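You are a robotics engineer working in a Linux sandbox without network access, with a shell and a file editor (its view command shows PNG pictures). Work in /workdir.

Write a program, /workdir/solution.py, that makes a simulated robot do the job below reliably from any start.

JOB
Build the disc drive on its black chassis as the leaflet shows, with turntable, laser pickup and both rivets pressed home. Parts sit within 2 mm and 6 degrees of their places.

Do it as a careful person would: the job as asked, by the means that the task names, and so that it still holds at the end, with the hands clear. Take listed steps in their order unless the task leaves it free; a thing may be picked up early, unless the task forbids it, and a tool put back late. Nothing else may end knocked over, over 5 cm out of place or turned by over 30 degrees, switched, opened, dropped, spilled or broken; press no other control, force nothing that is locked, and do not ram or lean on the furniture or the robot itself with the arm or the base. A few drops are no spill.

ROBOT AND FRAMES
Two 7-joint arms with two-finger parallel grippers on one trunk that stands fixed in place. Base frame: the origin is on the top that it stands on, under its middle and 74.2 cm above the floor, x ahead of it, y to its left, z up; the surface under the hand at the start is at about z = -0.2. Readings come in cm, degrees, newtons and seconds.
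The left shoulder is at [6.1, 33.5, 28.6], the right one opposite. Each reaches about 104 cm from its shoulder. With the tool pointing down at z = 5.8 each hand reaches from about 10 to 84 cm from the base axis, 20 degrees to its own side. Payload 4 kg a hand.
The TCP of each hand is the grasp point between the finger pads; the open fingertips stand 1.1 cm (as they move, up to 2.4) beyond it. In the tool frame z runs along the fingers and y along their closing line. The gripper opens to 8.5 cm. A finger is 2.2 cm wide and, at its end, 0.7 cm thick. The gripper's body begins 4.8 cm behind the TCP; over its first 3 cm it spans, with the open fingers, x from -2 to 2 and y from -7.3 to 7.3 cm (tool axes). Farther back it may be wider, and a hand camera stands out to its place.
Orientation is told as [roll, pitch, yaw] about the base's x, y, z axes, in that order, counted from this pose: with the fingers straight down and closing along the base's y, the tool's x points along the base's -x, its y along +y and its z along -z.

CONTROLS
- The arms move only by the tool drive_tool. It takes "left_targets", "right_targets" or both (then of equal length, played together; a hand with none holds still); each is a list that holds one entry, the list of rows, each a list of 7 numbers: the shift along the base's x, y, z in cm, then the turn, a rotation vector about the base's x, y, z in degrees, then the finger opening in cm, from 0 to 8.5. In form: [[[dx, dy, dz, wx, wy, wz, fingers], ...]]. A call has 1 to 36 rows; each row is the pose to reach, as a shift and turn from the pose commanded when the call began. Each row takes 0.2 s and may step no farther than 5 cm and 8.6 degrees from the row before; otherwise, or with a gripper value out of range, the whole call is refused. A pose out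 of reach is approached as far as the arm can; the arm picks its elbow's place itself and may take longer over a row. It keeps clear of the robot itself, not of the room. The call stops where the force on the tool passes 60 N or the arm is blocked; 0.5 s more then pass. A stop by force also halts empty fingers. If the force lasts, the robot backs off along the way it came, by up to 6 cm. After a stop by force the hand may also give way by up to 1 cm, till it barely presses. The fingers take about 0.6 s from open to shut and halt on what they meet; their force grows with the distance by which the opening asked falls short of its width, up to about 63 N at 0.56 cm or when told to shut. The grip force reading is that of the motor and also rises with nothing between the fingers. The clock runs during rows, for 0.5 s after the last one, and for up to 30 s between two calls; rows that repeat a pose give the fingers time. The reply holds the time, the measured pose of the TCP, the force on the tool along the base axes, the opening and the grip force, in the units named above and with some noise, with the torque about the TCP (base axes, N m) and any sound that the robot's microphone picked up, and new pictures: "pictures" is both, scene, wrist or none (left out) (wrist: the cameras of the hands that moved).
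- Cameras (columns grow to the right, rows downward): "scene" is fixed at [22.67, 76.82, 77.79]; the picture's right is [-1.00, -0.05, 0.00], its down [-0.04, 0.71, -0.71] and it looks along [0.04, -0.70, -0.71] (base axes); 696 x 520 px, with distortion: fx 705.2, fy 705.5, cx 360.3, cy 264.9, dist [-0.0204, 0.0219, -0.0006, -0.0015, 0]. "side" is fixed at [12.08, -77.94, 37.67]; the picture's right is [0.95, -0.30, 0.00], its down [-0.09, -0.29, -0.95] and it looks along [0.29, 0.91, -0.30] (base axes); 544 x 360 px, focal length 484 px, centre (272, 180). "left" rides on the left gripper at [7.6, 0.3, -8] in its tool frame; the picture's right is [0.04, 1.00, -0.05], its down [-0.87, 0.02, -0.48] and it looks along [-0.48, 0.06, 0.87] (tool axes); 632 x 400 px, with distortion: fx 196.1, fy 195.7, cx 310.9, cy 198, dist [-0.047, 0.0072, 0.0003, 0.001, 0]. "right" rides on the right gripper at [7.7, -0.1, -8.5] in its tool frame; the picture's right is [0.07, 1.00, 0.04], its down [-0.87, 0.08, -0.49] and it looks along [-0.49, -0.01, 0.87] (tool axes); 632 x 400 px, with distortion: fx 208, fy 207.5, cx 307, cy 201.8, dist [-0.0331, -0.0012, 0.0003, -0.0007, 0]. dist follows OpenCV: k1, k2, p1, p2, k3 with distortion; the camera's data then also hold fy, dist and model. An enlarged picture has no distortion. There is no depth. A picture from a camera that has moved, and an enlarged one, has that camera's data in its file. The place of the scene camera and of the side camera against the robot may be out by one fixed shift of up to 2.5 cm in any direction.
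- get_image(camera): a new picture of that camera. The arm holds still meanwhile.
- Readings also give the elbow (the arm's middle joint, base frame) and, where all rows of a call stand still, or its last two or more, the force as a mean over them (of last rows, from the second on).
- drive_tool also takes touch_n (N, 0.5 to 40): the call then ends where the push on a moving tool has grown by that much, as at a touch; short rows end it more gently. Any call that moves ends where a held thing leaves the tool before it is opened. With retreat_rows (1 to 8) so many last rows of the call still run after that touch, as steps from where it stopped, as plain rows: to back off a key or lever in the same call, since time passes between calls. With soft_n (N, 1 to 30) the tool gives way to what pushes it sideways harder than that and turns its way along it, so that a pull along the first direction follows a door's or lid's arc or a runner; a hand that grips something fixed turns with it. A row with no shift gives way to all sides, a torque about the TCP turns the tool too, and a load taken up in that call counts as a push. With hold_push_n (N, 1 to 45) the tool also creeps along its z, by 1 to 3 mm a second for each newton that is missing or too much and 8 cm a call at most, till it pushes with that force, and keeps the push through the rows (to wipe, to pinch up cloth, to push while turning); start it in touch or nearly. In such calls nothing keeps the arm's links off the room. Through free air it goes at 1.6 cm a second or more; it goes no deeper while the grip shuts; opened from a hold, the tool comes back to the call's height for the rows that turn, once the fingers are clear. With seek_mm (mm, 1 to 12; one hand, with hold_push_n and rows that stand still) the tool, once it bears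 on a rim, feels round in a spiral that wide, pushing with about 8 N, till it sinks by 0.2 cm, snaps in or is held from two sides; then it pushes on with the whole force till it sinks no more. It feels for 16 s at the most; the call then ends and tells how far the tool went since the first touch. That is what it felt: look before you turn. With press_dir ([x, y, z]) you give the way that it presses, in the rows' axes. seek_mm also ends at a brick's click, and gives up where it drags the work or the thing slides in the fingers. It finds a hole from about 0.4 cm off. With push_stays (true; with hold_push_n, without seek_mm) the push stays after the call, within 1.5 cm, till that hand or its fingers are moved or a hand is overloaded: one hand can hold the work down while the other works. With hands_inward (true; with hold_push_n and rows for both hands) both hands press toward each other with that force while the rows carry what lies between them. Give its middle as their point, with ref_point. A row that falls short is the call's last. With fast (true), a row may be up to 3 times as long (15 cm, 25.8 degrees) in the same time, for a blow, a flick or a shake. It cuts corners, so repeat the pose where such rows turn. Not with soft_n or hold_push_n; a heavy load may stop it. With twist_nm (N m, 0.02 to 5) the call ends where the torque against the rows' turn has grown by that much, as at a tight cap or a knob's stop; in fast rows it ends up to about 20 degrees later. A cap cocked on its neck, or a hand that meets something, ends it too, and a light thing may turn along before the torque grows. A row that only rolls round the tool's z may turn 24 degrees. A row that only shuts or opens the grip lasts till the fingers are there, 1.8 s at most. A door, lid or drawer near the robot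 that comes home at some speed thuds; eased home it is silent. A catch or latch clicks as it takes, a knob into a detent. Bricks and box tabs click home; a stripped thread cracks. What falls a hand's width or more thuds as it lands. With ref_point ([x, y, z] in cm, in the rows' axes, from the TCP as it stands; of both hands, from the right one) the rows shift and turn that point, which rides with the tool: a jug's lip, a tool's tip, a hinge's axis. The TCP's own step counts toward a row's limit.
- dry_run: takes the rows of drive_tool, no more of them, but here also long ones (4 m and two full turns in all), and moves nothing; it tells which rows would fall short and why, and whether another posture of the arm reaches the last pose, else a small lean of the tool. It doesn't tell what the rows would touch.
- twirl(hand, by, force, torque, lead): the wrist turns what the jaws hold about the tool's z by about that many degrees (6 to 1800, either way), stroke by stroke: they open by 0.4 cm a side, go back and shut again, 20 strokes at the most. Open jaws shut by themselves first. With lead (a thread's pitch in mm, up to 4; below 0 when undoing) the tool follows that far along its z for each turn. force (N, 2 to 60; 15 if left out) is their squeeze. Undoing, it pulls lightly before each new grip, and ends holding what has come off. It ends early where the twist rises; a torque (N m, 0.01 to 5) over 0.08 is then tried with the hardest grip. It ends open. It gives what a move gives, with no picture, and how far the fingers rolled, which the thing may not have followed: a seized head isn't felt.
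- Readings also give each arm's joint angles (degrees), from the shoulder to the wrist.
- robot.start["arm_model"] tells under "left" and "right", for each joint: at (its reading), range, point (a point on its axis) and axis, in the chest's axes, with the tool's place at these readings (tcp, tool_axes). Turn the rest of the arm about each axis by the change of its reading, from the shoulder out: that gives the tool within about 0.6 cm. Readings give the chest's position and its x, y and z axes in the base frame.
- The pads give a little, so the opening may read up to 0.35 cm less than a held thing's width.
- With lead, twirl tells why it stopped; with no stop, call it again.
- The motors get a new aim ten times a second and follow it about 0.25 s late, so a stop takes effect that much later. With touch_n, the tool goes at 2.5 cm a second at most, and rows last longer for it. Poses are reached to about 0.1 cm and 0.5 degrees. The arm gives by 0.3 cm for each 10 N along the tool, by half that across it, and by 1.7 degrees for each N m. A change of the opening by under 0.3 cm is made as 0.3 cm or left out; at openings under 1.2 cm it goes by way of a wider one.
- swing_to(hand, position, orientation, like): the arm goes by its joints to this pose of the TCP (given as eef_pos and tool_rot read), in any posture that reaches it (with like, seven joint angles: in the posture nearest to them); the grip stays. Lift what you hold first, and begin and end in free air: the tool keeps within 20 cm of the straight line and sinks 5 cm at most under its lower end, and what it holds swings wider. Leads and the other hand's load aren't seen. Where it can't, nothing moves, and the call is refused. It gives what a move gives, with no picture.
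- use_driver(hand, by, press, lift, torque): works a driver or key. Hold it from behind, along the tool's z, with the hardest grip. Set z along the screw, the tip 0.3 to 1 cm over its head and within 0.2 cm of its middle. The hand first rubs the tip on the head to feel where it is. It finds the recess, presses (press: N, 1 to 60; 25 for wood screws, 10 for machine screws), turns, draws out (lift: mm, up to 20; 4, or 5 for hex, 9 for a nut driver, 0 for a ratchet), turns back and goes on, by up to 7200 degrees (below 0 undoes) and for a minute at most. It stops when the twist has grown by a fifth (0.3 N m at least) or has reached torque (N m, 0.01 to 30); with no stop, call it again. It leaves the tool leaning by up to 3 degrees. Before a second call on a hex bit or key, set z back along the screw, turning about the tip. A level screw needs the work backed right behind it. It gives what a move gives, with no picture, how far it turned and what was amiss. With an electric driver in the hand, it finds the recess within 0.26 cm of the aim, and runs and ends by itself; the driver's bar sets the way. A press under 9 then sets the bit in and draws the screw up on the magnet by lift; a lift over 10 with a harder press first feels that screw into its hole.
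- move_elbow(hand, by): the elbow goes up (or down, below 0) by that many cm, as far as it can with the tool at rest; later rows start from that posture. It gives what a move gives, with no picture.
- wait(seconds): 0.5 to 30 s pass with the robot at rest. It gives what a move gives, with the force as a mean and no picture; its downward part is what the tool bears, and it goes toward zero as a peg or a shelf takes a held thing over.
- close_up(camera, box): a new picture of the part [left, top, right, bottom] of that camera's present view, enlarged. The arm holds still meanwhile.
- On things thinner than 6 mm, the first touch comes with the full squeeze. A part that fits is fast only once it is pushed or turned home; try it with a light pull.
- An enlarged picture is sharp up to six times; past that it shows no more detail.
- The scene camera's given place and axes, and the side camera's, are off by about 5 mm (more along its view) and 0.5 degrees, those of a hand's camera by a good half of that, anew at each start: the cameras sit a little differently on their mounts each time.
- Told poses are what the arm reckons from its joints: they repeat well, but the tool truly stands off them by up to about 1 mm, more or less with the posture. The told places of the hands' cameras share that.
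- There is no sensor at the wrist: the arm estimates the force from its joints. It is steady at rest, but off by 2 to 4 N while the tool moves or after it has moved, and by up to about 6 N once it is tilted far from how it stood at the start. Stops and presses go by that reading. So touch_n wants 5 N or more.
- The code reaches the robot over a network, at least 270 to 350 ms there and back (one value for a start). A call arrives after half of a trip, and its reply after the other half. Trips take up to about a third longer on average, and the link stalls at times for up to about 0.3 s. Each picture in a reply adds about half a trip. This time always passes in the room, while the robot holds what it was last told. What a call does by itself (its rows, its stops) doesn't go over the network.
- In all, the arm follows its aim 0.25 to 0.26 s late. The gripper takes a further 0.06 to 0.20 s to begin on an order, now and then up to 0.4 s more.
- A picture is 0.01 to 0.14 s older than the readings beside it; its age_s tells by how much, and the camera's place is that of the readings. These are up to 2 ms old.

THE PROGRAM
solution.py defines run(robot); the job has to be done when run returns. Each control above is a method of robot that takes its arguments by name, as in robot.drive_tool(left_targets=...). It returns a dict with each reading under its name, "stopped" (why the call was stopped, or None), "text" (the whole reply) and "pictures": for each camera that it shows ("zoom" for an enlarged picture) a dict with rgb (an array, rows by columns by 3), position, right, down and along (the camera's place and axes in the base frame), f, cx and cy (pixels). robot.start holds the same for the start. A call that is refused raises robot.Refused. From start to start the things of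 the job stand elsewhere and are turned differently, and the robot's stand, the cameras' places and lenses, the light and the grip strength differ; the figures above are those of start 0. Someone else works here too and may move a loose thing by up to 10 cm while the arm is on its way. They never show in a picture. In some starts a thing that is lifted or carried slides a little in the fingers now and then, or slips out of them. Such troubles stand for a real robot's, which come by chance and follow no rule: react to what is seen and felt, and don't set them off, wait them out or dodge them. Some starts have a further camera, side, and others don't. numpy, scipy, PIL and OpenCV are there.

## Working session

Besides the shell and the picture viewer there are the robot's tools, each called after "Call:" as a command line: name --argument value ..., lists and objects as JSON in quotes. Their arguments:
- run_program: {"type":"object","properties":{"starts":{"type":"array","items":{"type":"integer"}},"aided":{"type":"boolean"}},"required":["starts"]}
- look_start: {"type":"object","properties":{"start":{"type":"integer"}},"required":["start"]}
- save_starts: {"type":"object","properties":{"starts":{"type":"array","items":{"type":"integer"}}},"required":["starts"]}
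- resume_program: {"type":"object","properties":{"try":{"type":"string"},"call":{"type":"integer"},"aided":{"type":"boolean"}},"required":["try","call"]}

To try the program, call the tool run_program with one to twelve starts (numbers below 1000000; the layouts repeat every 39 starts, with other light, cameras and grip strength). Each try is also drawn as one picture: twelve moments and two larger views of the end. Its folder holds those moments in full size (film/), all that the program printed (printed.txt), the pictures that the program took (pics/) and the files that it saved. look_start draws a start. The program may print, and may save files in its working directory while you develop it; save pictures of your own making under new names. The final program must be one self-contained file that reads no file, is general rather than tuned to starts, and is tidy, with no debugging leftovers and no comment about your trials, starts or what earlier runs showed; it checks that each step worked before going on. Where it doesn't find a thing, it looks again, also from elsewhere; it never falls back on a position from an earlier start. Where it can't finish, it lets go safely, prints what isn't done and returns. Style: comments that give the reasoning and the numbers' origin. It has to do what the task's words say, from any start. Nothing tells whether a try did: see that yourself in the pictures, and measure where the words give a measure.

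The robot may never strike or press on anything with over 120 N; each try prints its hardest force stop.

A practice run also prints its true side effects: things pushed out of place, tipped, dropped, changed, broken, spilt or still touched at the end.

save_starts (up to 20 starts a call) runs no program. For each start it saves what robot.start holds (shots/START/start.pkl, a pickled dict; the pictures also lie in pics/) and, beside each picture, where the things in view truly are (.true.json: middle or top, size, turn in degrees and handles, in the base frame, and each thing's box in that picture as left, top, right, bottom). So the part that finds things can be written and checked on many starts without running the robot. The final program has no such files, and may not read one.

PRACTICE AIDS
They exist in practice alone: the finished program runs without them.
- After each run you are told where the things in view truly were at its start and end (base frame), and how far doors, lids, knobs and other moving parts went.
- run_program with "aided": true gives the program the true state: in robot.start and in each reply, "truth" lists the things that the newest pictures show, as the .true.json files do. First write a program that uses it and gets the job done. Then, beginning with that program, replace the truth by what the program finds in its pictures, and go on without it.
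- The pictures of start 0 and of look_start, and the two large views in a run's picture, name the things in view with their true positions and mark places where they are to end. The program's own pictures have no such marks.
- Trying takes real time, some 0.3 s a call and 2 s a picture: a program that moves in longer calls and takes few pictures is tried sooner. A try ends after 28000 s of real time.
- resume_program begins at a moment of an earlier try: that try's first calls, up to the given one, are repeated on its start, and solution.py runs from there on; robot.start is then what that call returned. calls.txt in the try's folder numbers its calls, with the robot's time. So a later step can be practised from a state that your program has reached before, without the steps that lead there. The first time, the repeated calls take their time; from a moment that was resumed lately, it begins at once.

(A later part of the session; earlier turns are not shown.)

View /workdir/view/m.png

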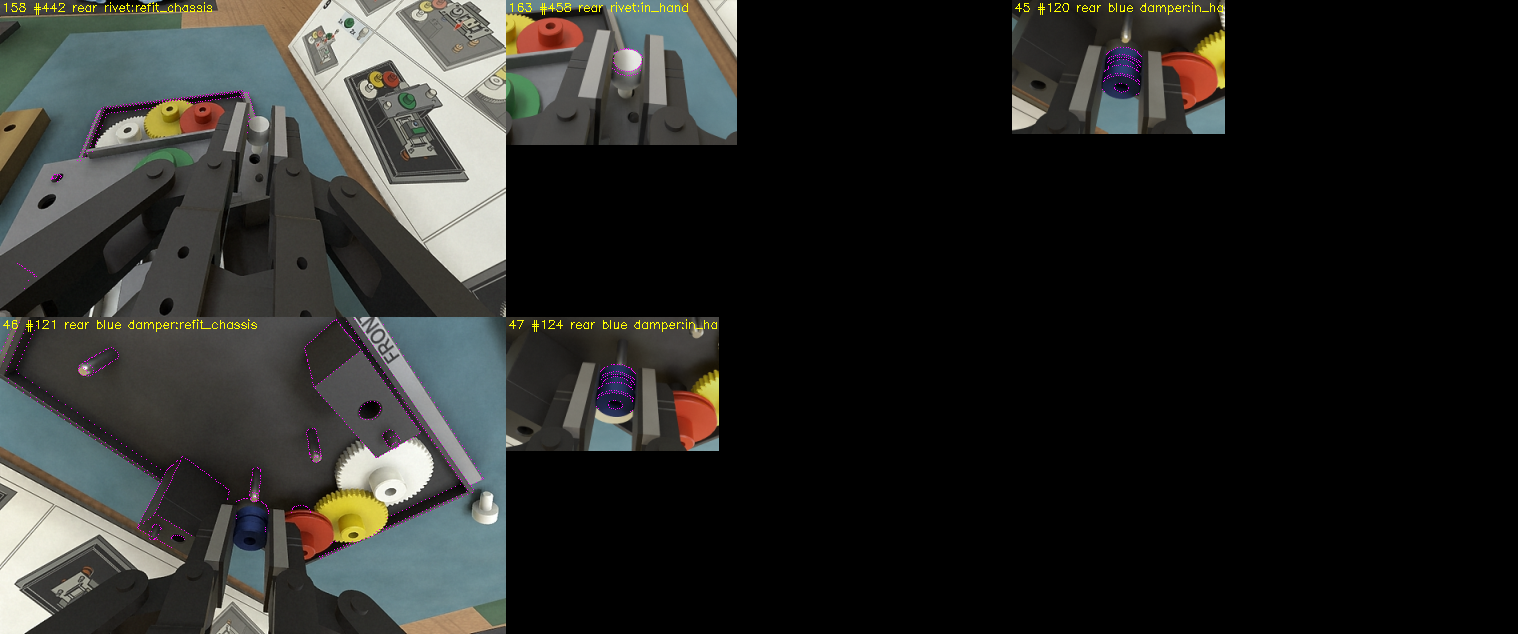

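```bash
cd /workdir && wc dev/src/*.py && cat dev/src/90_job.py
```

```text
   88   289  2187 dev/src/00_head.py
  169   880  7293 dev/src/10_shape.py
  156  1189  8731 dev/src/20_parts.py
  298  2122 16530 dev/src/30_vision.py
  260  1850 13612 dev/src/40_arm.py
  148  1039  8085 dev/src/50_room.py
  128   759  6625 dev/src/60_setup.py
  184  1083  9551 dev/src/70_survey.py
  187  1537 11110 dev/src/80_plan.py
  327  1763 16092 dev/src/90_job.py
 1945 12511 99816 total


# ------------------------------------------------------------------------------------------------
# The job
# ------------------------------------------------------------------------------------------------

TOUCH = 7       # the force reading is off by up to 4 N on the move
PRESSES = 12, 22, 32, 41, 50    # push fits take up to about 36 N; the arm stops by itself at 60
FAILURES = 7    # how often a part may go wrong before the job is given up
# How a part may have moved between the pads, along the closing line as y: as they shut on it; and
# since then not at all, by sliding up or down, or also by turning.
ON_GRIPPING = (0.15, 0.15, 0.003, 0.1, 0.1, 0.5), (0.2, 0.2, 0.03, 0.5, 4, 0.5)
ON_THE_WAY = (0.003, 0.003, 0.003, 0.03, 0.03, 0.1), (0.003, 0.003, 0.5, 0.03, 0.03, 0.1), (0.1, 0.03, 0.2, 0.5, 6, 0.5)


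class Job:
    def __init__(self, room):
        self.room, self.survey = room, Survey(room)
        self.size = room.things['chassis'].size

    # Seats

    def seat(self, part):
        return Body(part.shape, self.room.things['chassis'].pose @ shift(self.size * np.array(part.seat)), self.size)

    def seat_for(self, part, body):
        """The body in its seat, turned no more than it needs to be."""
        seat = self.seat(part)
        if not part.shape.round:
            return body.at(min(alike(seat), key=lambda pose: norm(change(body.pose, pose)[3:])))
        end = np.sign(body.axis[2]) if part.shape.twofold else 1
        upright = body.at(moved(body.pose, turned=swing(body.axis, end * Z)))
        return body.at(moved(upright.pose, seat.middle - upright.middle))

    def off_seat(self, part, body):
        """How far a body is beside its seat, above it and turned from it."""
        goal = self.seat_for(part, body)
        off = body.middle - goal.middle
        return norm(off[:2]), off[2], norm(change(goal.pose, body.pose)[3:])

    def on_pin(self, part, body):
        aside, above, turned = self.off_seat(part, body)
        return aside < 0.25 and turned < 12 and -0.35 < above < 0.8 * self.size * part.entry

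    # Looking

    def refit_chassis(self, part):
        """Seen by the same camera from the same pose as the held part, so their errors cancel."""
        room, chassis = self.room, self.room.things['chassis']
        picture = room.see(self.seat(part).middle, 9, 'chassis')
        picture.blockers.append(room.arm.load)
        found = fit([picture], chassis, (0.3, 0.3, 0.1, 0.1, 0.1, 1), 0.25)
        dbg('chassis', found.match, found.score, change(chassis.pose, found.body.pose))
        show(picture, found.body)
        if found.match < 0.3:
            raise Trouble("the chassis isn't where it was")
        room.things['chassis'] = found.body

    def in_hand(self, part, freedoms):
        """Measures how the part sits in the fingers. A wider freedom is used only if it fits clearly better."""
        arm, best = self.room.arm, None
        picture = self.room.see_part(part, arm.load)
        expected, axes = arm.load, turn((heading(arm.pose[:3, 1]) - 90) * Z)[:3, :3]
        for freedom in freedoms:
            found = refit(picture, expected, freedom, (0, -0.45, 0.45, 0.9) if freedom[2] > 0.1 else (0,), axes)
            dbg('in hand', found.match, found.rim, found.score, change(expected.pose, found.body.pose))
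            if not best or found.match > 1.2 * best.match:
                best = found
        show(picture, best.body)
        if best.match < 0.25:
            raise Trouble("the %s doesn't show between the fingers" % part.name)
        arm.held = best.body.at(inv(arm.pose) @ best.body.pose)

    def behold(self, part):
        """Measures how a part sits on its pin, from where the hand is, or else from better places."""
        room, eyes = self.room, []
        goal = self.seat_for(part, room.things[part])
        for _ in range(3):
            if eyes:
                room.view_from(goal.middle, 16 + goal.radius, unlike=eyes + [goal.middle + Z])
            picture = room.see_part(part, goal)
            eyes.append(picture.eye)
            found = refit(picture, goal, (0.01, 0.01, 0.5, 3, 3, 1), np.arange(0, 0.8 * part.entry, 0.4))
            dbg('behold', found.match, found.rim, found.score, change(goal.pose, found.body.pose))
            show(picture, found.body)
            if found.match > 0.42 and self.on_pin(part, found.body):
                room.things[part] = found.body
                return
        self.survey.lose(part, goal.middle)
        raise Trouble("the %s didn't stay in its seat" % part.name)

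    # Handling

    def come_down(self, part, goal):
        arm = self.room.arm
        if arm.straight(goal, 0.3, touch_n=TOUCH) and not arm.near(goal, 0.15, 2):
            self.survey.lose(part, self.room.things[part].middle)
            raise Trouble('the fingers met something on their way down to the %s' % part.name)

    def take_hold(self, part, plan):
        """0.4 less than its width holds a rigid part with 20 to 40 N. A damper gets only a few newtons:
        squeezed by a tenth, its hole is narrower than its pin."""
        arm = plan.arm
        squeezes, enough = ((0.12, 0.19, 0.3), 1.8) if part.soft else ((0.4, 0.7), 7)
        for squeeze in squeezes:
            arm.fingers(plan.width - squeeze)
            dbg('gripped', plan.width, arm.width, arm.grip)
            if arm.grip > enough:
                return
            arm.fingers(plan.pick.opening)
        raise Trouble('the fingers missed the %s' % part.name)

    def pick(self, part, plan):
        room, arm, body = self.room, plan.arm, self.room.things[part]
        arm.fingers(plan.pick.opening)
        room.travel(arm, poised(plan.pick.pose))
        picture = room.see_part(part, body)
        found = fit([picture], body, (0.2, 0.2, 0.005, 0.1, 0.1, 1), 0.25)
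        dbg('before grip', found.match, found.rim, found.score, change(body.pose, found.body.pose))
        show(picture, found.body)
        if found.match < 0.3:
            self.survey.lose(part, body.middle)
            raise Trouble("the %s isn't where it was" % part.name)
        if found.score > 20:    # else too little of it shows to improve on what is known
            room.things[part] = found.body
        goal = room.things[part].pose @ inv(body.pose) @ plan.pick.pose
        if not arm.near(poised(goal), 0.2 * (plan.pick.opening - plan.width), 1):
            arm.settle(poised(goal), 0.1)
        self.come_down(part, goal)
        self.take_hold(part, plan)
        arm.held = body.at(inv(arm.pose) @ room.things.pop(part).pose)
        self.in_hand(part, ON_GRIPPING)
        arm.straight(moved(arm.pose, LIFT * Z), 1)

    def let_go(self, part, opening):
        arm = self.room.arm
        self.room.things[part], arm.held = arm.load, None
        arm.fingers(opening)
        arm.straight(moved(arm.pose, 3.5 * Z), 1.2)

    def set_down(self, part, goals, place):
        room, arm = self.room, self.room.arm
        room.travel(arm, moved(place.pose, goals.hover * Z))
        arm.straight(moved(place.pose, place.lift * Z), 0.2, touch_n=TOUCH)
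        self.let_go(part, place.opening)
        self.survey.lost_at[part] = room.things[part].middle

    def nudge(self, part):
        room = self.room
        push = plan_nudge(room, part)
        if not push:
            raise Trouble("the fingers can't get at the %s" % part.name)
        arm, opening, start, end = push
        dbg('nudge', arm.side, opening, change(start, end))
        arm.fingers(opening)
        room.travel(arm, poised(start))
        self.come_down(part, start)
        arm.straight(end, 0.4, touch_n=TOUCH)
        self.survey.lose(part, room.things[part].middle + change(start, arm.pose)[:3])
        arm.straight(moved(arm.pose, 3.5 * Z - 0.3 * unit(change(start, end)[:3])), 1.2)

    def lower(self, part, goal, lift):
        """Lowers the held part onto its pin, till lift above the tool's goal; tells whether it went on."""
        arm, entry = self.room.arm, self.size * part.entry
        if part.soft:   # its light grip slips before the arm feels anything, so the camera has to tell
            arm.straight(moved(goal, (entry - 0.85) * Z), 0.12, touch_n=TOUCH)
            self.in_hand(part, ON_THE_WAY)
            dbg('half', *self.off_seat(part, arm.load))
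            if not self.on_pin(part, arm.load):
                return False
        arm.straight(moved(goal, lift * Z), 0.15, touch_n=TOUCH)
        dbg('down', change(goal, arm.pose), 'entry', entry, 'lift', lift)
        return arm.pose[2, 3] - goal[2, 3] < max(entry - 0.3, lift + 0.12)

    def insert(self, part, goals, place):
        """Lines the part up over its seat by sight and lowers it. If it comes to bear on the pin or the
        rim it is lined up afresh, and at last made to feel round for the way in."""
        room, arm, entry = self.room, self.room.arm, self.size * part.entry
        room.travel(arm, moved(place.pose, goals.hover * Z))
        for feel in False, False, not part.soft:
            self.in_hand(part, ON_THE_WAY)
            self.refit_chassis(part)
            goal = self.seat_for(part, arm.load).pose @ inv(arm.held.pose)
            if norm(change(place.pose, goal)[3:]) > 12:
                raise Trouble('the %s has turned in the fingers' % part.name)
            arm.settle(moved(goal, (entry + 0.3) * Z), 0.05)
            # A part that was pushed up in the fingers doesn't take them deeper than was planned.
            entered = self.lower(part, goal, min(place.lift + max(place.pose[2, 3] - goal[2, 3] - 0.1, 0), entry / 2))
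            if feel and not entered:
                arm.drive([arm.command] * 2, hold_push_n=10, seek_mm=3, press_dir=[0, 0, -1])
                dbg('sought', change(goal, arm.pose))
                self.in_hand(part, ON_THE_WAY)
                entered = self.on_pin(part, arm.load)
            if not arm.holding:
                raise Trouble('the %s slipped out' % part.name)
            if entered:
                return self.let_go(part, place.opening)
            arm.straight(moved(goal, goals.hover * Z), 0.6)
        raise Trouble("the %s doesn't go in" % part.name)

    def press(self, part, forces):
        """Presses the part down with the fingertips, harder each time till it snaps home.
        Tells how far above its seat it then feels."""
        room, seat = self.room, self.seat(part)
        height, gap = self.size * np.array(part.face)
        top = moved(seat.pose, (height + fingertip(gap)) * Z)
        tools = np.array([top @ turn(yaw * Z) @ DOWN for yaw in range(0, 360, 15 if part.shape.round else 180)])
        arm = room.arm
        gaps = room.clearances(hand_balls(gap, arm.mount), tools, part, far=0.5).min(1)
        tool = tools[np.argmin(posture_costs(arm, tools) + arm.effort(tools) - 20 * gaps)]
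        arm.fingers(gap)
        above = moved(tool, (self.size * part.entry + 0.5) * Z)
        room.travel(arm, above)
        arm.settle(above, 0.08)
        arm.straight(moved(tool, -0.2 * Z), 0.15, touch_n=TOUCH)
        dbg('touched', change(tool, arm.pose))
        # Under load the arm also bends away from its shoulder, and drags the part askew with 0.3 of the
        # force. A push that leans as much toward the shoulder comes out straight.
        way, snaps = -unit(Z + 0.3 * unit((tool[:3, 3] - arm.shoulder) * (1, 1, 0))), arm.snaps
        for force in forces:
            arm.drive([arm.command] * 4, hold_push_n=force, press_dir=way.tolist())
            if arm.snaps > snaps:
                break
        dbg('pressed', change(tool, arm.pose), force)
        felt = arm.pose[2, 3] - tool[2, 3]
        arm.straight(moved(arm.command, -(0.06 * force + 0.3) * way), 1)    # as far as the arm gave way
        arm.straight(moved(arm.command, 3 * Z), 1.2)
        return felt

    # Steps

    def snaps(self):
        return sum(arm.snaps for arm in self.room.arms)

    def bring(self, part, whim):
        """Gets a part onto its pin. One that can't go there in one grip is first put down in the open,
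        and one that can't be gripped is first pushed out of its corner."""
        room = self.room
        for _ in range(4):
            body = self.survey.inspect(part)
            dbg('lies', body.middle, angle(body.axis, Z), body.lowest - room.table)
            if self.on_pin(part, body):
                return
            for goals, put in ((seat_goals(part, self.seat(part)), self.insert),
                               (resting_goals(room, part, body), self.set_down)):
                plan = plan_move(room, part, goals, whim)
                if plan:
                    dbg('plan', put == self.insert, plan.cost, plan.arm.side, angle(plan.pick.pose[:3, 2], -Z), angle(plan.place.pose[:3, 2], -Z), plan.place.lift)
                    self.pick(part, plan)
                    put(part, goals, plan.place)
                    if put == self.insert:
                        return self.behold(part)
                    break
            else:
                self.nudge(part)
        raise Trouble("the %s doesn't come to lie handily" % part.name)

    def send_home(self, part, snaps):
        """Takes a part that is on its pin all the way down. A push fit is home once it has been heard
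        to snap; snaps is the count from before the part was touched."""
        if part.push_fit:
            self.press(part, PRESSES if self.snaps() == snaps else PRESSES[:2])
            self.behold(part)
            if self.snaps() == snaps:
                raise Trouble("the %s hasn't snapped home" % part.name)
        else:
            _, above, turned = self.off_seat(part, self.room.things[part])
            if (above > 0.2 or turned > 5) and self.press(part, PRESSES[:1]) > 0.2:
                raise Trouble("the %s doesn't go all the way down" % part.name)
        self.room.things[part] = self.seat_for(part, self.room.things[part])

    def recover(self, part):
        """Frees the hand after trouble: what it still holds is set down, what it lost is noted as lost."""
        room, arm = self.room, self.room.arm
        if arm.held and arm.holding:
            arm.straight(moved(arm.pose, 3 * Z), 1)
            goals = resting_goals(room, part, arm.held)
            place = plan_release(room, part, arm.width + 0.2, goals)
            try:
                if place and arm.holding:
                    return self.set_down(part, goals, place)
            except Trouble:
                pass
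        if arm.held:
            if arm.holding:
                arm.straight(moved(arm.pose, (room.table - arm.load.lowest) * Z), 0.4, touch_n=TOUCH)
            self.survey.lose(part, arm.load.middle)
            arm.held = None
        arm.fingers(arm.width + 0.5)
        if room.clearances(room.bulk(arm), arm.pose[None]).min() < 2:
            arm.straight(moved(arm.pose, 3 * Z), 1.5)

    def install(self, part):
        snaps = self.snaps()
        for failures in range(FAILURES):
            dbg('==', part.name, failures)
            try:
                if failures in (2, 5):      # something else may have been moved into the way
                    self.room.park()
                    self.survey.take_stock()
                self.bring(part, whim=min(failures, 2))
                self.send_home(part, snaps)
                return self.survey.loose.remove(part)
            except Trouble as trouble:
                print('Trying again: %s.' % trouble)
                dbg('TROUBLE', trouble)
                self.recover(part)
        raise Trouble("the %s couldn't be fitted" % part.name)


def run(robot):
    room = Room(robot)
    loose = PARTS
    try:
        set_up(room)
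        job = Job(room)
        loose = job.survey.loose
        job.survey.take_stock()
        for part in PARTS:
            job.install(part)
    except (Trouble, robot.Refused) as trouble:
        print('Stopped: %s.' % trouble)
    try:
        room.park()
    except (Trouble, robot.Refused) as trouble:
        print('Not parked: %s.' % trouble)
    print('Not done: %s.' % ', '.join(part.name for part in loose) if loose else 'The drive is built.')
```

```bash
cd /workdir && cat dev/src/00_head.py dev/src/20_parts.py dev/sub.py dev/lg dev/seg dev/ins dev/build.sh dev/trace.py
```

```text
"""Builds the disc drive on its chassis.

Every thing is known as a small solid model. Its pose is measured by fitting the model's edges to
enlarged pictures from the hand cameras, and the same models keep the hands clear of the room.
Lengths are in cm, angles in degrees, forces in N. Poses are 4 x 4 matrices in the base frame.
"""
import collections
import colorsys
import functools
import itertools

import cv2
import numpy as np
from scipy.optimize import least_squares
from scipy.spatial.transform import Rotation

X, Y, Z = np.eye(3)


# ------------------------------------------------------------------------------------------------
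# Poses
# ------------------------------------------------------------------------------------------------

def unit(v):
    return v / np.maximum(np.linalg.norm(v, axis=-1, keepdims=True), 1e-12)


def norm(v):
    return np.sqrt(np.einsum('...i,...i', v, v))


def shift(v):
    T = np.eye(4)
    T[:3, 3] = v
    return T


def turn(v):
    """The turn by a rotation vector in degrees."""
    T = np.eye(4)
    T[:3, :3] = cv2.Rodrigues(np.radians(np.asarray(v, float)))[0]
    return T


def turn_of(T):
    return Rotation.from_matrix(T[..., :3, :3]).as_rotvec(degrees=True)


def moved(T, by=(0, 0, 0), turned=(0, 0, 0)):
    """T shifted, and turned about its own origin, along the base axes."""
    out = turn(turned) @ T
    out[:3, 3] = T[:3, 3] + by
    return out


def change(A, B):
    """The shift and turn that take pose A to pose B, as six numbers."""
    return np.r_[B[:3, 3] - A[:3, 3], turn_of(B @ inv(A))]


def inv(T):
    return np.linalg.inv(T)


def apply(T, points):
    return np.asarray(points, float) @ T[:3, :3].T + T[:3, 3]


def angle(a, b):
    return np.degrees(np.arccos(np.clip((unit(a) * unit(b)).sum(-1), -1, 1)))


def wrap(degrees):
    return (degrees + 180) % 360 - 180


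def heading(v):
    return np.degrees(np.arctan2(v[..., 1], v[..., 0]))


def swing(a, b):
    """The shortest turn that takes direction a to direction b, as a rotation vector."""
    return unit(np.cross(a, b)) * angle(a, b)[..., None]


def circle(n):
    a = 2 * np.pi * np.arange(n) / n
    return np.c_[np.cos(a), np.sin(a)]


# ------------------------------------------------------------------------------------------------
# The kit. Its lengths are read off enlarged pictures and scaled to a chassis 22.4 long; all pieces
# share one size factor, which is measured anew. In the chassis's frame x runs to the right as the
# leaflet draws it, y away from the reader, and z up from the board.
# ------------------------------------------------------------------------------------------------

FLOOR, BOSS, TOWER = 1.2, 2.05, 5.4     # heights of the chassis's floor, pulley boss and towers
GEAR_PINS = (-6.2, -3.4, 2.7), (-7.4, -0.33, 3.3), (-6.2, 2.3, 3.85)
DAMPER_PINS = [(x, y, 3.45) for x in (-1.8, 7.4) for y in (2.0, -2.0)]
RIVET_HOLES = (0, 5.2), (0, -5.2)
BOARD_THICK, PLATE = 0.9, 0.4           # thickness of the board and of the bridge


def chassis_shape():
    shape = Shape(0.1).box((-11.2, 11.2), (-7.3, 7.3), (0, 0.8))
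    shape.box((-10.5, 10.5), (-6.5, 6.5), (0, FLOOR), edges=False)
    for wall, z in (0, 0.8), (0, 1.82), (0.24, 1.82), (0.24, FLOOR):
        shape.rectangle((wall - 10.5, 10.5 - wall), (wall - 6.5, 6.5 - wall), z)
    for side in (-1, 1):
        shape.box((side * 10.26, side * 10.5), (-6.5, 6.5), (0, 1.82), edges=False)
        shape.box((-10.5, 10.5), (side * 6.26, side * 6.5), (0, 1.82), edges=False)
        shape.box((-1.8, 1.8), (side * 4.4, side * 6), (FLOOR, TOWER)).ring(0.32, TOWER, (0, side * 5.2))
        shape.turned([(0.2, TOWER), (0.2, 5.8), (0.12, 6)], (side * 1.2, side * 5.2))
    for x, y, top in (*GEAR_PINS, *DAMPER_PINS):
        shape.turned([(0.25, FLOOR), (0.25, top - 0.25), (0.165, top)], (x, y))
    shape.turned([(0.6, FLOOR), (0.6, BOSS)], GEAR_PINS[2][:2])
    return shape.turned([(1.2, FLOOR), (1.2, 2.48), (1.1, 2.58)], (-4, 4.8))


def frame_shape():
    shape = Shape(0.1).box((-5.54, 5.54), (-2.68, 2.68), (0, 0.27)).box((0.4, 2.8), (-1.48, 1.48), (0.5, 0.98))
    shape.turned([(1.18, 0.27), (1.18, 1.07), (0.19, 1.07), (0.19, 1.65), (0.12, 1.8)], (-2.8, 0))
    for side in (-1, 1):
        shape.box((-3.56, 3.56), (side * 2.68, side * 2.81), (0, 1.23))
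        shape.ring(0.295, 0.27, (4.6, side * 2)).ring(0.295, 0.27, (-4.6, side * 2))
        shape.turned([(0.2, 0.98), (0.2, 1.45), (0.13, 1.6)], (2, side * 0.8))
    for x in (-0.85, 3.93):
        shape.box((x - 0.15, x + 0.15), (-1.37, 1.37), (0.27, 0.93))
    return shape


def bridge_shape():
    shape = Shape(0.1, twofold=True).box((-2.2, 2.2), (-6.2, 6.2), (0, PLATE)).ring(1.38, PLATE)
    for side in (-1, 1):
        shape.box((side * 2.02, side * 2.2), (-3.98, 3.98), (PLATE, 1.06))
        shape.ring(0.335, PLATE, (0, side * 5.2)).ring(0.22, PLATE, (side * 1.2, side * 5.2))
    return shape


def damper_shape():
    half = [(0.745, 0), (0.8, 0.055), (0.8, 0.445), (0.73, 0.515), (0.6, 0.515)]
    return bored(Shape(0.09, twofold=True).turned(half + [(r, 1.41 - z) for r, z in half[::-1]]))


def pickup_shape():
    shape = Shape(0.08).box((-1.2, 1.2), (-1.5, 1.5), (0, 1.2)).box((0.2, 1.12), (-1.33, 1.33), (1.2, 1.28))
    shape.ring(0.3, 0, (0.4, 0.8)).ring(0.3, 0, (0.4, -0.8))
    return shape.turned([(0.53, 1.2), (0.53, 1.35), (0.3, 1.35), (0.21, 1.42)], (-0.5, 0))


def wheel_shape(lower, disc, hub, toothed=False):
    """Up to three cylinders on one another, each as (radius, top). Teeth count to half their depth."""
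    profile = [(lower[0], 0), lower] if lower[1] else []
    profile += [(disc[0], lower[1]), disc, (hub[0], disc[1]), (hub[0], hub[1] - 0.06), (hub[0] - 0.06, hub[1])]
    return Shape(0.09, toothed).turned(profile)


def bored(shape):
    return shape.ring(0.28, 0).ring(0.28, shape.cones[-1, 5])


CHASSIS = chassis_shape()
BOARD = Shape(0.5).box((-29, 29), (-15.8, 13.8), (-BOARD_THICK, 0))
BLOCK = Shape(0.5).box((-11.55, -2.5), (-14.25, -11.4), (0, 1.7))      # the wooden one that is fixed to the board
# The leaflet, from the middle of its lower edge, with the dark plan view that is printed on it.
LEAFLET = Shape(0.2).box((-21, 21), (0, 30.2), (-0.05, 0)).rectangle((7.7, 18), (1, 7.8), 0)
LEAFLET_LEAN = 60
LEAFLET_BULK = Shape(5).box((-22, 22), (-0.5, 31.5), (-20, 0.5))     # with its prop and a margin
LEAFLET_STRIP = Shape(5).box((-40, 40), (-0.5, 35), (-20, 0.5))      # wherever behind the board it stands
# What lies round the work place isn't looked at, so the hands keep high over it, and short of the wall.
OUTSKIRTS = (Shape(9).box((-120, -46), (-40, 40), (0, 18)).box((46, 120), (-40, 40), (0, 18))
             .box((-46, 46), (24, 40), (0, 18)).box((-46, 46), (33, 40), (0, 120)))
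DAMPER = damper_shape()
RIVET = Shape(0.08).turned([(0.21, 0), (0.3, 0.15), (0.3, 1.3), (0.65, 1.3), (0.65, 2.2), (0.55, 2.3)])
TURNTABLE = Shape(0.08).turned([(1.4, 0), (1.4, 0.91), (0.72, 0.91), (0.58, 1.32)])

# Hue, how far it may stray, and the range of saturation. They are wide, since glare pales a colour.
COLOURS = {'red': (355, 35, 0.2, 1), 'orange': (26, 22, 0.45, 1), 'yellow': (52, 20, 0.2, 1),
           'green': (135, 28, 0.18, 1), 'blue': (220, 22, 0.38, 1), 'white': (0, 180, 0, 0.25),
           'grey': (0, 180, 0, 0.5)}


class Hold:
    """A place for the fingers. Its frame has the closing line as y; the pads touch along its z."""

    def __init__(self, width, low, high, at=(0, 0), turned=(0, 0, 0), cost=0.0):
        self.width, self.length, self.cost = width, high - low, cost
        self.frame = shift((*at, (low + high) / 2)) @ turn(turned)


class Part:
    """seat is where its underside ends up; entry is how far above that it first meets its pin or hole.
    face is the height at which it can be pressed down and the gap to leave between the fingertips
    for that. mark is a colour and where it shows, for a part that is otherwise grey."""

    def __init__(self, name, shape, colour, seat, entry, holds, face=None, push_fit=False, mark=None):
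        self.name, self.shape, self.colour, self.seat, self.entry = name, shape, colour, seat, entry
        self.holds, self.face, self.push_fit, self.mark = holds, face, push_fit, mark
        self.soft = shape is DAMPER

    def like(self, other):
        return self.shape is other.shape and self.colour == other.colour


def damper(name, colour, pin):
    return Part(name, DAMPER, colour, (*pin[:2], FLOOR), pin[2] - FLOOR,
                [Hold(1.6, 0, 1.4), Hold(1.4, 0.1, 1.3, turned=90 * X, cost=1)], face=(1.4, 0.9))     # astride the pin


def rivet(name, hole):
    return Part(name, RIVET, 'white', (*hole, TOWER + PLATE - 1.3), 1.3,
                [Hold(1.3, 1.3, 2.2), Hold(2.3, 0.9, 1.4, turned=90 * X, cost=1)], face=(2.3, 0), push_fit=True)


def wheel(name, colour, pin, foot, lower, disc, hub, toothed=False):
    return Part(name, bored(wheel_shape(lower, disc, hub, toothed)), colour, (*pin[:2], foot), pin[2] - foot,
                [Hold(2 * hub[0], disc[1], hub[1]), Hold(2 * disc[0] - 0.15 * toothed, lower[1], disc[1], cost=3)],
                face=(hub[1], 0))


# The leaflet's steps 2 to 9. The frame lies on the 1.4 high dampers, and carries the next two parts.
DECK = FLOOR + 1.4
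PARTS = [
    wheel('large gear', 'white', GEAR_PINS[0], FLOOR, (0, 0), (2.4, 0.78), (0.8, 1.9), toothed=True),
    wheel('double gear', 'yellow', GEAR_PINS[1], FLOOR, (0.88, 0.85), (2.1, 1.4), (0.7, 2.4), toothed=True),
    wheel('belt pulley', 'red', GEAR_PINS[2], BOSS, (0.78, 0.71), (1.9, 1.17), (0.7, 2.22)),
    damper('rear blue damper', 'blue', DAMPER_PINS[0]),
    damper('front blue damper', 'blue', DAMPER_PINS[1]),
    damper('rear orange damper', 'orange', DAMPER_PINS[2]),
    damper('front orange damper', 'orange', DAMPER_PINS[3]),
    Part('motor frame', frame_shape(), 'grey', (2.8, 0, DECK), DAMPER_PINS[0][2] - DECK,
         [Hold(5.7, 0, 1.2, (x, 0), cost=abs(x) / 2) for x in (0.7, 2.5, -2.5)], face=(1.23, 4.8)),    # on its rails
    Part('turntable', TURNTABLE, 'grey', (0, 0, DECK + 1.05), 0.75,
         [Hold(2.8, 0, 0.9), Hold(1.3, 0.15, 1.15, turned=90 * X, cost=3)],
         face=(1.3, 0), push_fit=True, mark=('yellow', (0, 0, 1.3))),
    Part('laser pickup', pickup_shape(), 'grey', (4.4, 0, DECK + 1.0), 0.6,
         [Hold(3.0, 0, 1.2), Hold(2.4, 0, 1.2, turned=90 * Z)],
         face=(1.2, 1.5), push_fit=True, mark=('green', (0.7, 0, 1.28))),     # astride the lens
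    Part('clamp bridge', bridge_shape(), 'grey', (0, 0, TOWER), 0.6,
         [Hold(4.4, 0, 1.1, (0, y), 90 * Z, cost=abs(y) / 2) for y in (0, 2.5, -2.5)], face=(PLATE, 5)),
    Part('disc clamper', wheel_shape((1.25, 0.63), (1.66, 0.96), (0.77, 2.0)), 'green', (0, 0, TOWER + PLATE - 0.63), 0.63,
         [Hold(1.6, 0.97, 2.0), Hold(3.4, 0.55, 1.05, cost=3)], face=(2.0, 0)),
    rivet('rear rivet', RIVET_HOLES[0]),
    rivet('front rivet', RIVET_HOLES[1])]
def sub(p,a,b):
    import glob
    p=glob.glob(f'/workdir/dev/src/{p}*')[0] if p[0].isdigit() else p
    s=open(p).read(); assert s.count(a)==1,(p,a,s.count(a)); open(p,'w').write(s.replace(a,b))
def block(p,start,end,new):
    "replace from start up to (not including) end"
    import glob
    p=glob.glob(f'/workdir/dev/src/{p}*')[0] if p[0].isdigit() else p
    s=open(p).read(); assert s.count(start)==1,(p,start,s.count(start)); i=s.index(start); j=s.index(end,i+1) if end else len(s); open(p,'w').write(s[:i]+new+s[j:])
#!/bin/sh
# lg RUN : compact log
sed 's/, / /g; s/-0\.0\([] ]\)/0\1/g; s/\.0\([] ]\)/\1/g; s/stopped in row \([0-9]*\) ([a-z]* hand): the force on the tool changed[^{]*/TOUCH /' /workdir/runs/$1/log.txt | grep -v '^left_\|^right_\|^chest'
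#!/bin/sh
# seg RUN 'from' 'to' : digest of a log section (only touch/grip moves)
/workdir/dev/lg $1 | awk -v a="^== $2" -v b="^== $3" '$0~b{p=0} $0~a{p=1} p' | grep -av '^grounded\|^chassis' | awk '/^  #/{n=$1; if(!/touch|seek|hold_push|stopped/)next} /^inspect/{printf "i(%s %s %s) ",$2,$3,$4; next} /^in hand/{printf "h(%s %s %s %s %s) ",$3,$6,$7,$8,$9$10; next} /^(plan|TROUBLE|behold|half)/{$0=$0" "n} {print}' | sed "s/ q \[[^]]*\]//; s/{'touch_n': 7} //; s/{'hold_push[^}]*}/PUSH/; s/ [0-9]*\/[0-9]*s / /; s/ drive [0-9]* / /" | cut -c1-${4:-230}
#!/bin/sh
# ins BATCH PATTERN : insertion digest
for r in /workdir/runs/$1_*; do echo "$(basename $r | cut -c10-): $(/workdir/dev/lg $(basename $r) | awk -v pat="$2" '/^==/{if(s~/ [dT]/)printf "%s | ",s; s=""; d=($0~pat); if(d)s=substr($2,1,1) substr($3,1,2) ($NF>0?$NF:"")} d&&/^plan/&&$6>20{s=s" L"int($6)} d&&/^down/{s=s" d"$4} d&&/^sought/{s=s" S"$4} d&&/heard/{s=s" H"} d&&/^TROUBLE/{s=s" T"} END{if(s)print s}')"; done
#!/bin/sh
cd /workdir && cat dev/src/*.py dev/trace.py > solution.py && python3 -c "import ast;ast.parse(open('solution.py').read())"


# ---- dev tracing (not part of the final program) ----
import pickle as _pickle, time as _time
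_LOG=[]; _TXT=open('log.txt','w'); _T0=_time.time()
def dbg(*a):
    print(*[np.round(x,2).tolist() if isinstance(x,(np.ndarray,float,np.floating)) else x for x in a],file=_TXT,flush=True)
class _Tr:
    def __init__(s,r): s.r=r; s.start=r.start; s.Refused=r.Refused; s.n=0; s.clock=0
    def __getattr__(s,k):
        def f(**kw):
            try: r=getattr(s.r,k)(**kw)
            except s.Refused as e: dbg('   REFUSED',k,e); raise
            s.n+=1
            if k in('close_up','get_image'): return r
            if k=='dry_run': dbg('  #%d dry'%s.n,r['text'][:300]); return r
            h=kw.get('hand') or ('left' if 'left_targets' in kw else 'right'); rows=kw.get(h+'_targets',[[[]]])[0]; s.clock=r['clock']
            ex={a:b for a,b in r.items() if not a.startswith(('left','right','chest','text','clock','pictures','truth','stopped','stops so'))}
            dbg('  #%d %.0f/%.0fs'%(s.n,r['clock'],_time.time()-_T0),h[0],k[:5],len(rows),{a:b for a,b in kw.items() if 'targets' not in a and a!='hand'} or '',r[h+'_eef_pos'],r[h+'_tool_rot'],'F',r[h+'_force'],'w',r[h+'_width'],r[h+'_gripper_force'],'q',[int(v) for v in r[h+'_joint angles']],(r['stopped'] or '')[:160],ex or '')
            return r
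        return f
_look=Arm.look
def _look2(self,point,radius,*a,**k):
    p=_look(self,point,radius,*a,**k)
    if p is not None:
        p.index=len(_LOG)
        _LOG.append(dict(n=self.robot.n,side=self.side,pose=self.pose,told=self.told_mount,mount=self.mount,f=p.f,centre=p.centre,png=cv2.imencode('.png',p.rgb)[1],width=self.width,point=np.array(point),tag=_TAG[0]))
    return p
def show(p,*bodies):
    import sys
    _LOG[p.index].setdefault('px',[]).extend(p.outline(b)[1].astype(np.float16) for b in bodies); _LOG[p.index]['tag']=_TAG[0]+':'+sys._getframe(1).f_code.co_name
    _LOG[p.index].setdefault('bodies',[]).extend((b.pose,b.size) for b in bodies)
_att=Job.bring
def _att2(self,part,*a,**k): _TAG[0]=part.name; return _att(self,part,*a,**k)
Job.bring=_att2
_gr=Survey.grounded
def _gr2(self,pics,body,*a,**k):
    b=_gr(self,pics,body,*a,**k); dbg('grounded',change(body.pose,b.pose))
    for p in pics: show(p,b)
    return b
Survey.grounded=_gr2
_sc=Survey.scan
def _sc2(self,*a,**k):
    m=self.missing(); t=_time.time(); _sc(self,*a,**k); dbg('scan',a[0],a[1:],'%.0fs'%(_time.time()-t),[(p.name,self.room.things[p].middle.round(1).tolist()) for p in m if p in self.room.things])
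Survey.scan=_sc2
_lo=lay_out
def lay_out(room,c): dbg('lay_out',c.pose[:3,3],heading(c.pose[:3,0]),round(c.size,4),change(room.arm.told_mount,room.arm.mount),room.arm.gains); _lo(room,c)
_fl=find_leaflet
def find_leaflet(room): _fl(room); b=room.things['leaflet']; dbg('leaflet',b.shape is LEAFLET_BULK,room.things['chassis'].local(b.pose[:3,3]),b.size)
_TAG=['']
Arm.look=_look2
_run=run
def run(robot):
    try: _run(_Tr(robot))
    finally: _pickle.dump(_LOG,open('log.pkl','wb'))
```

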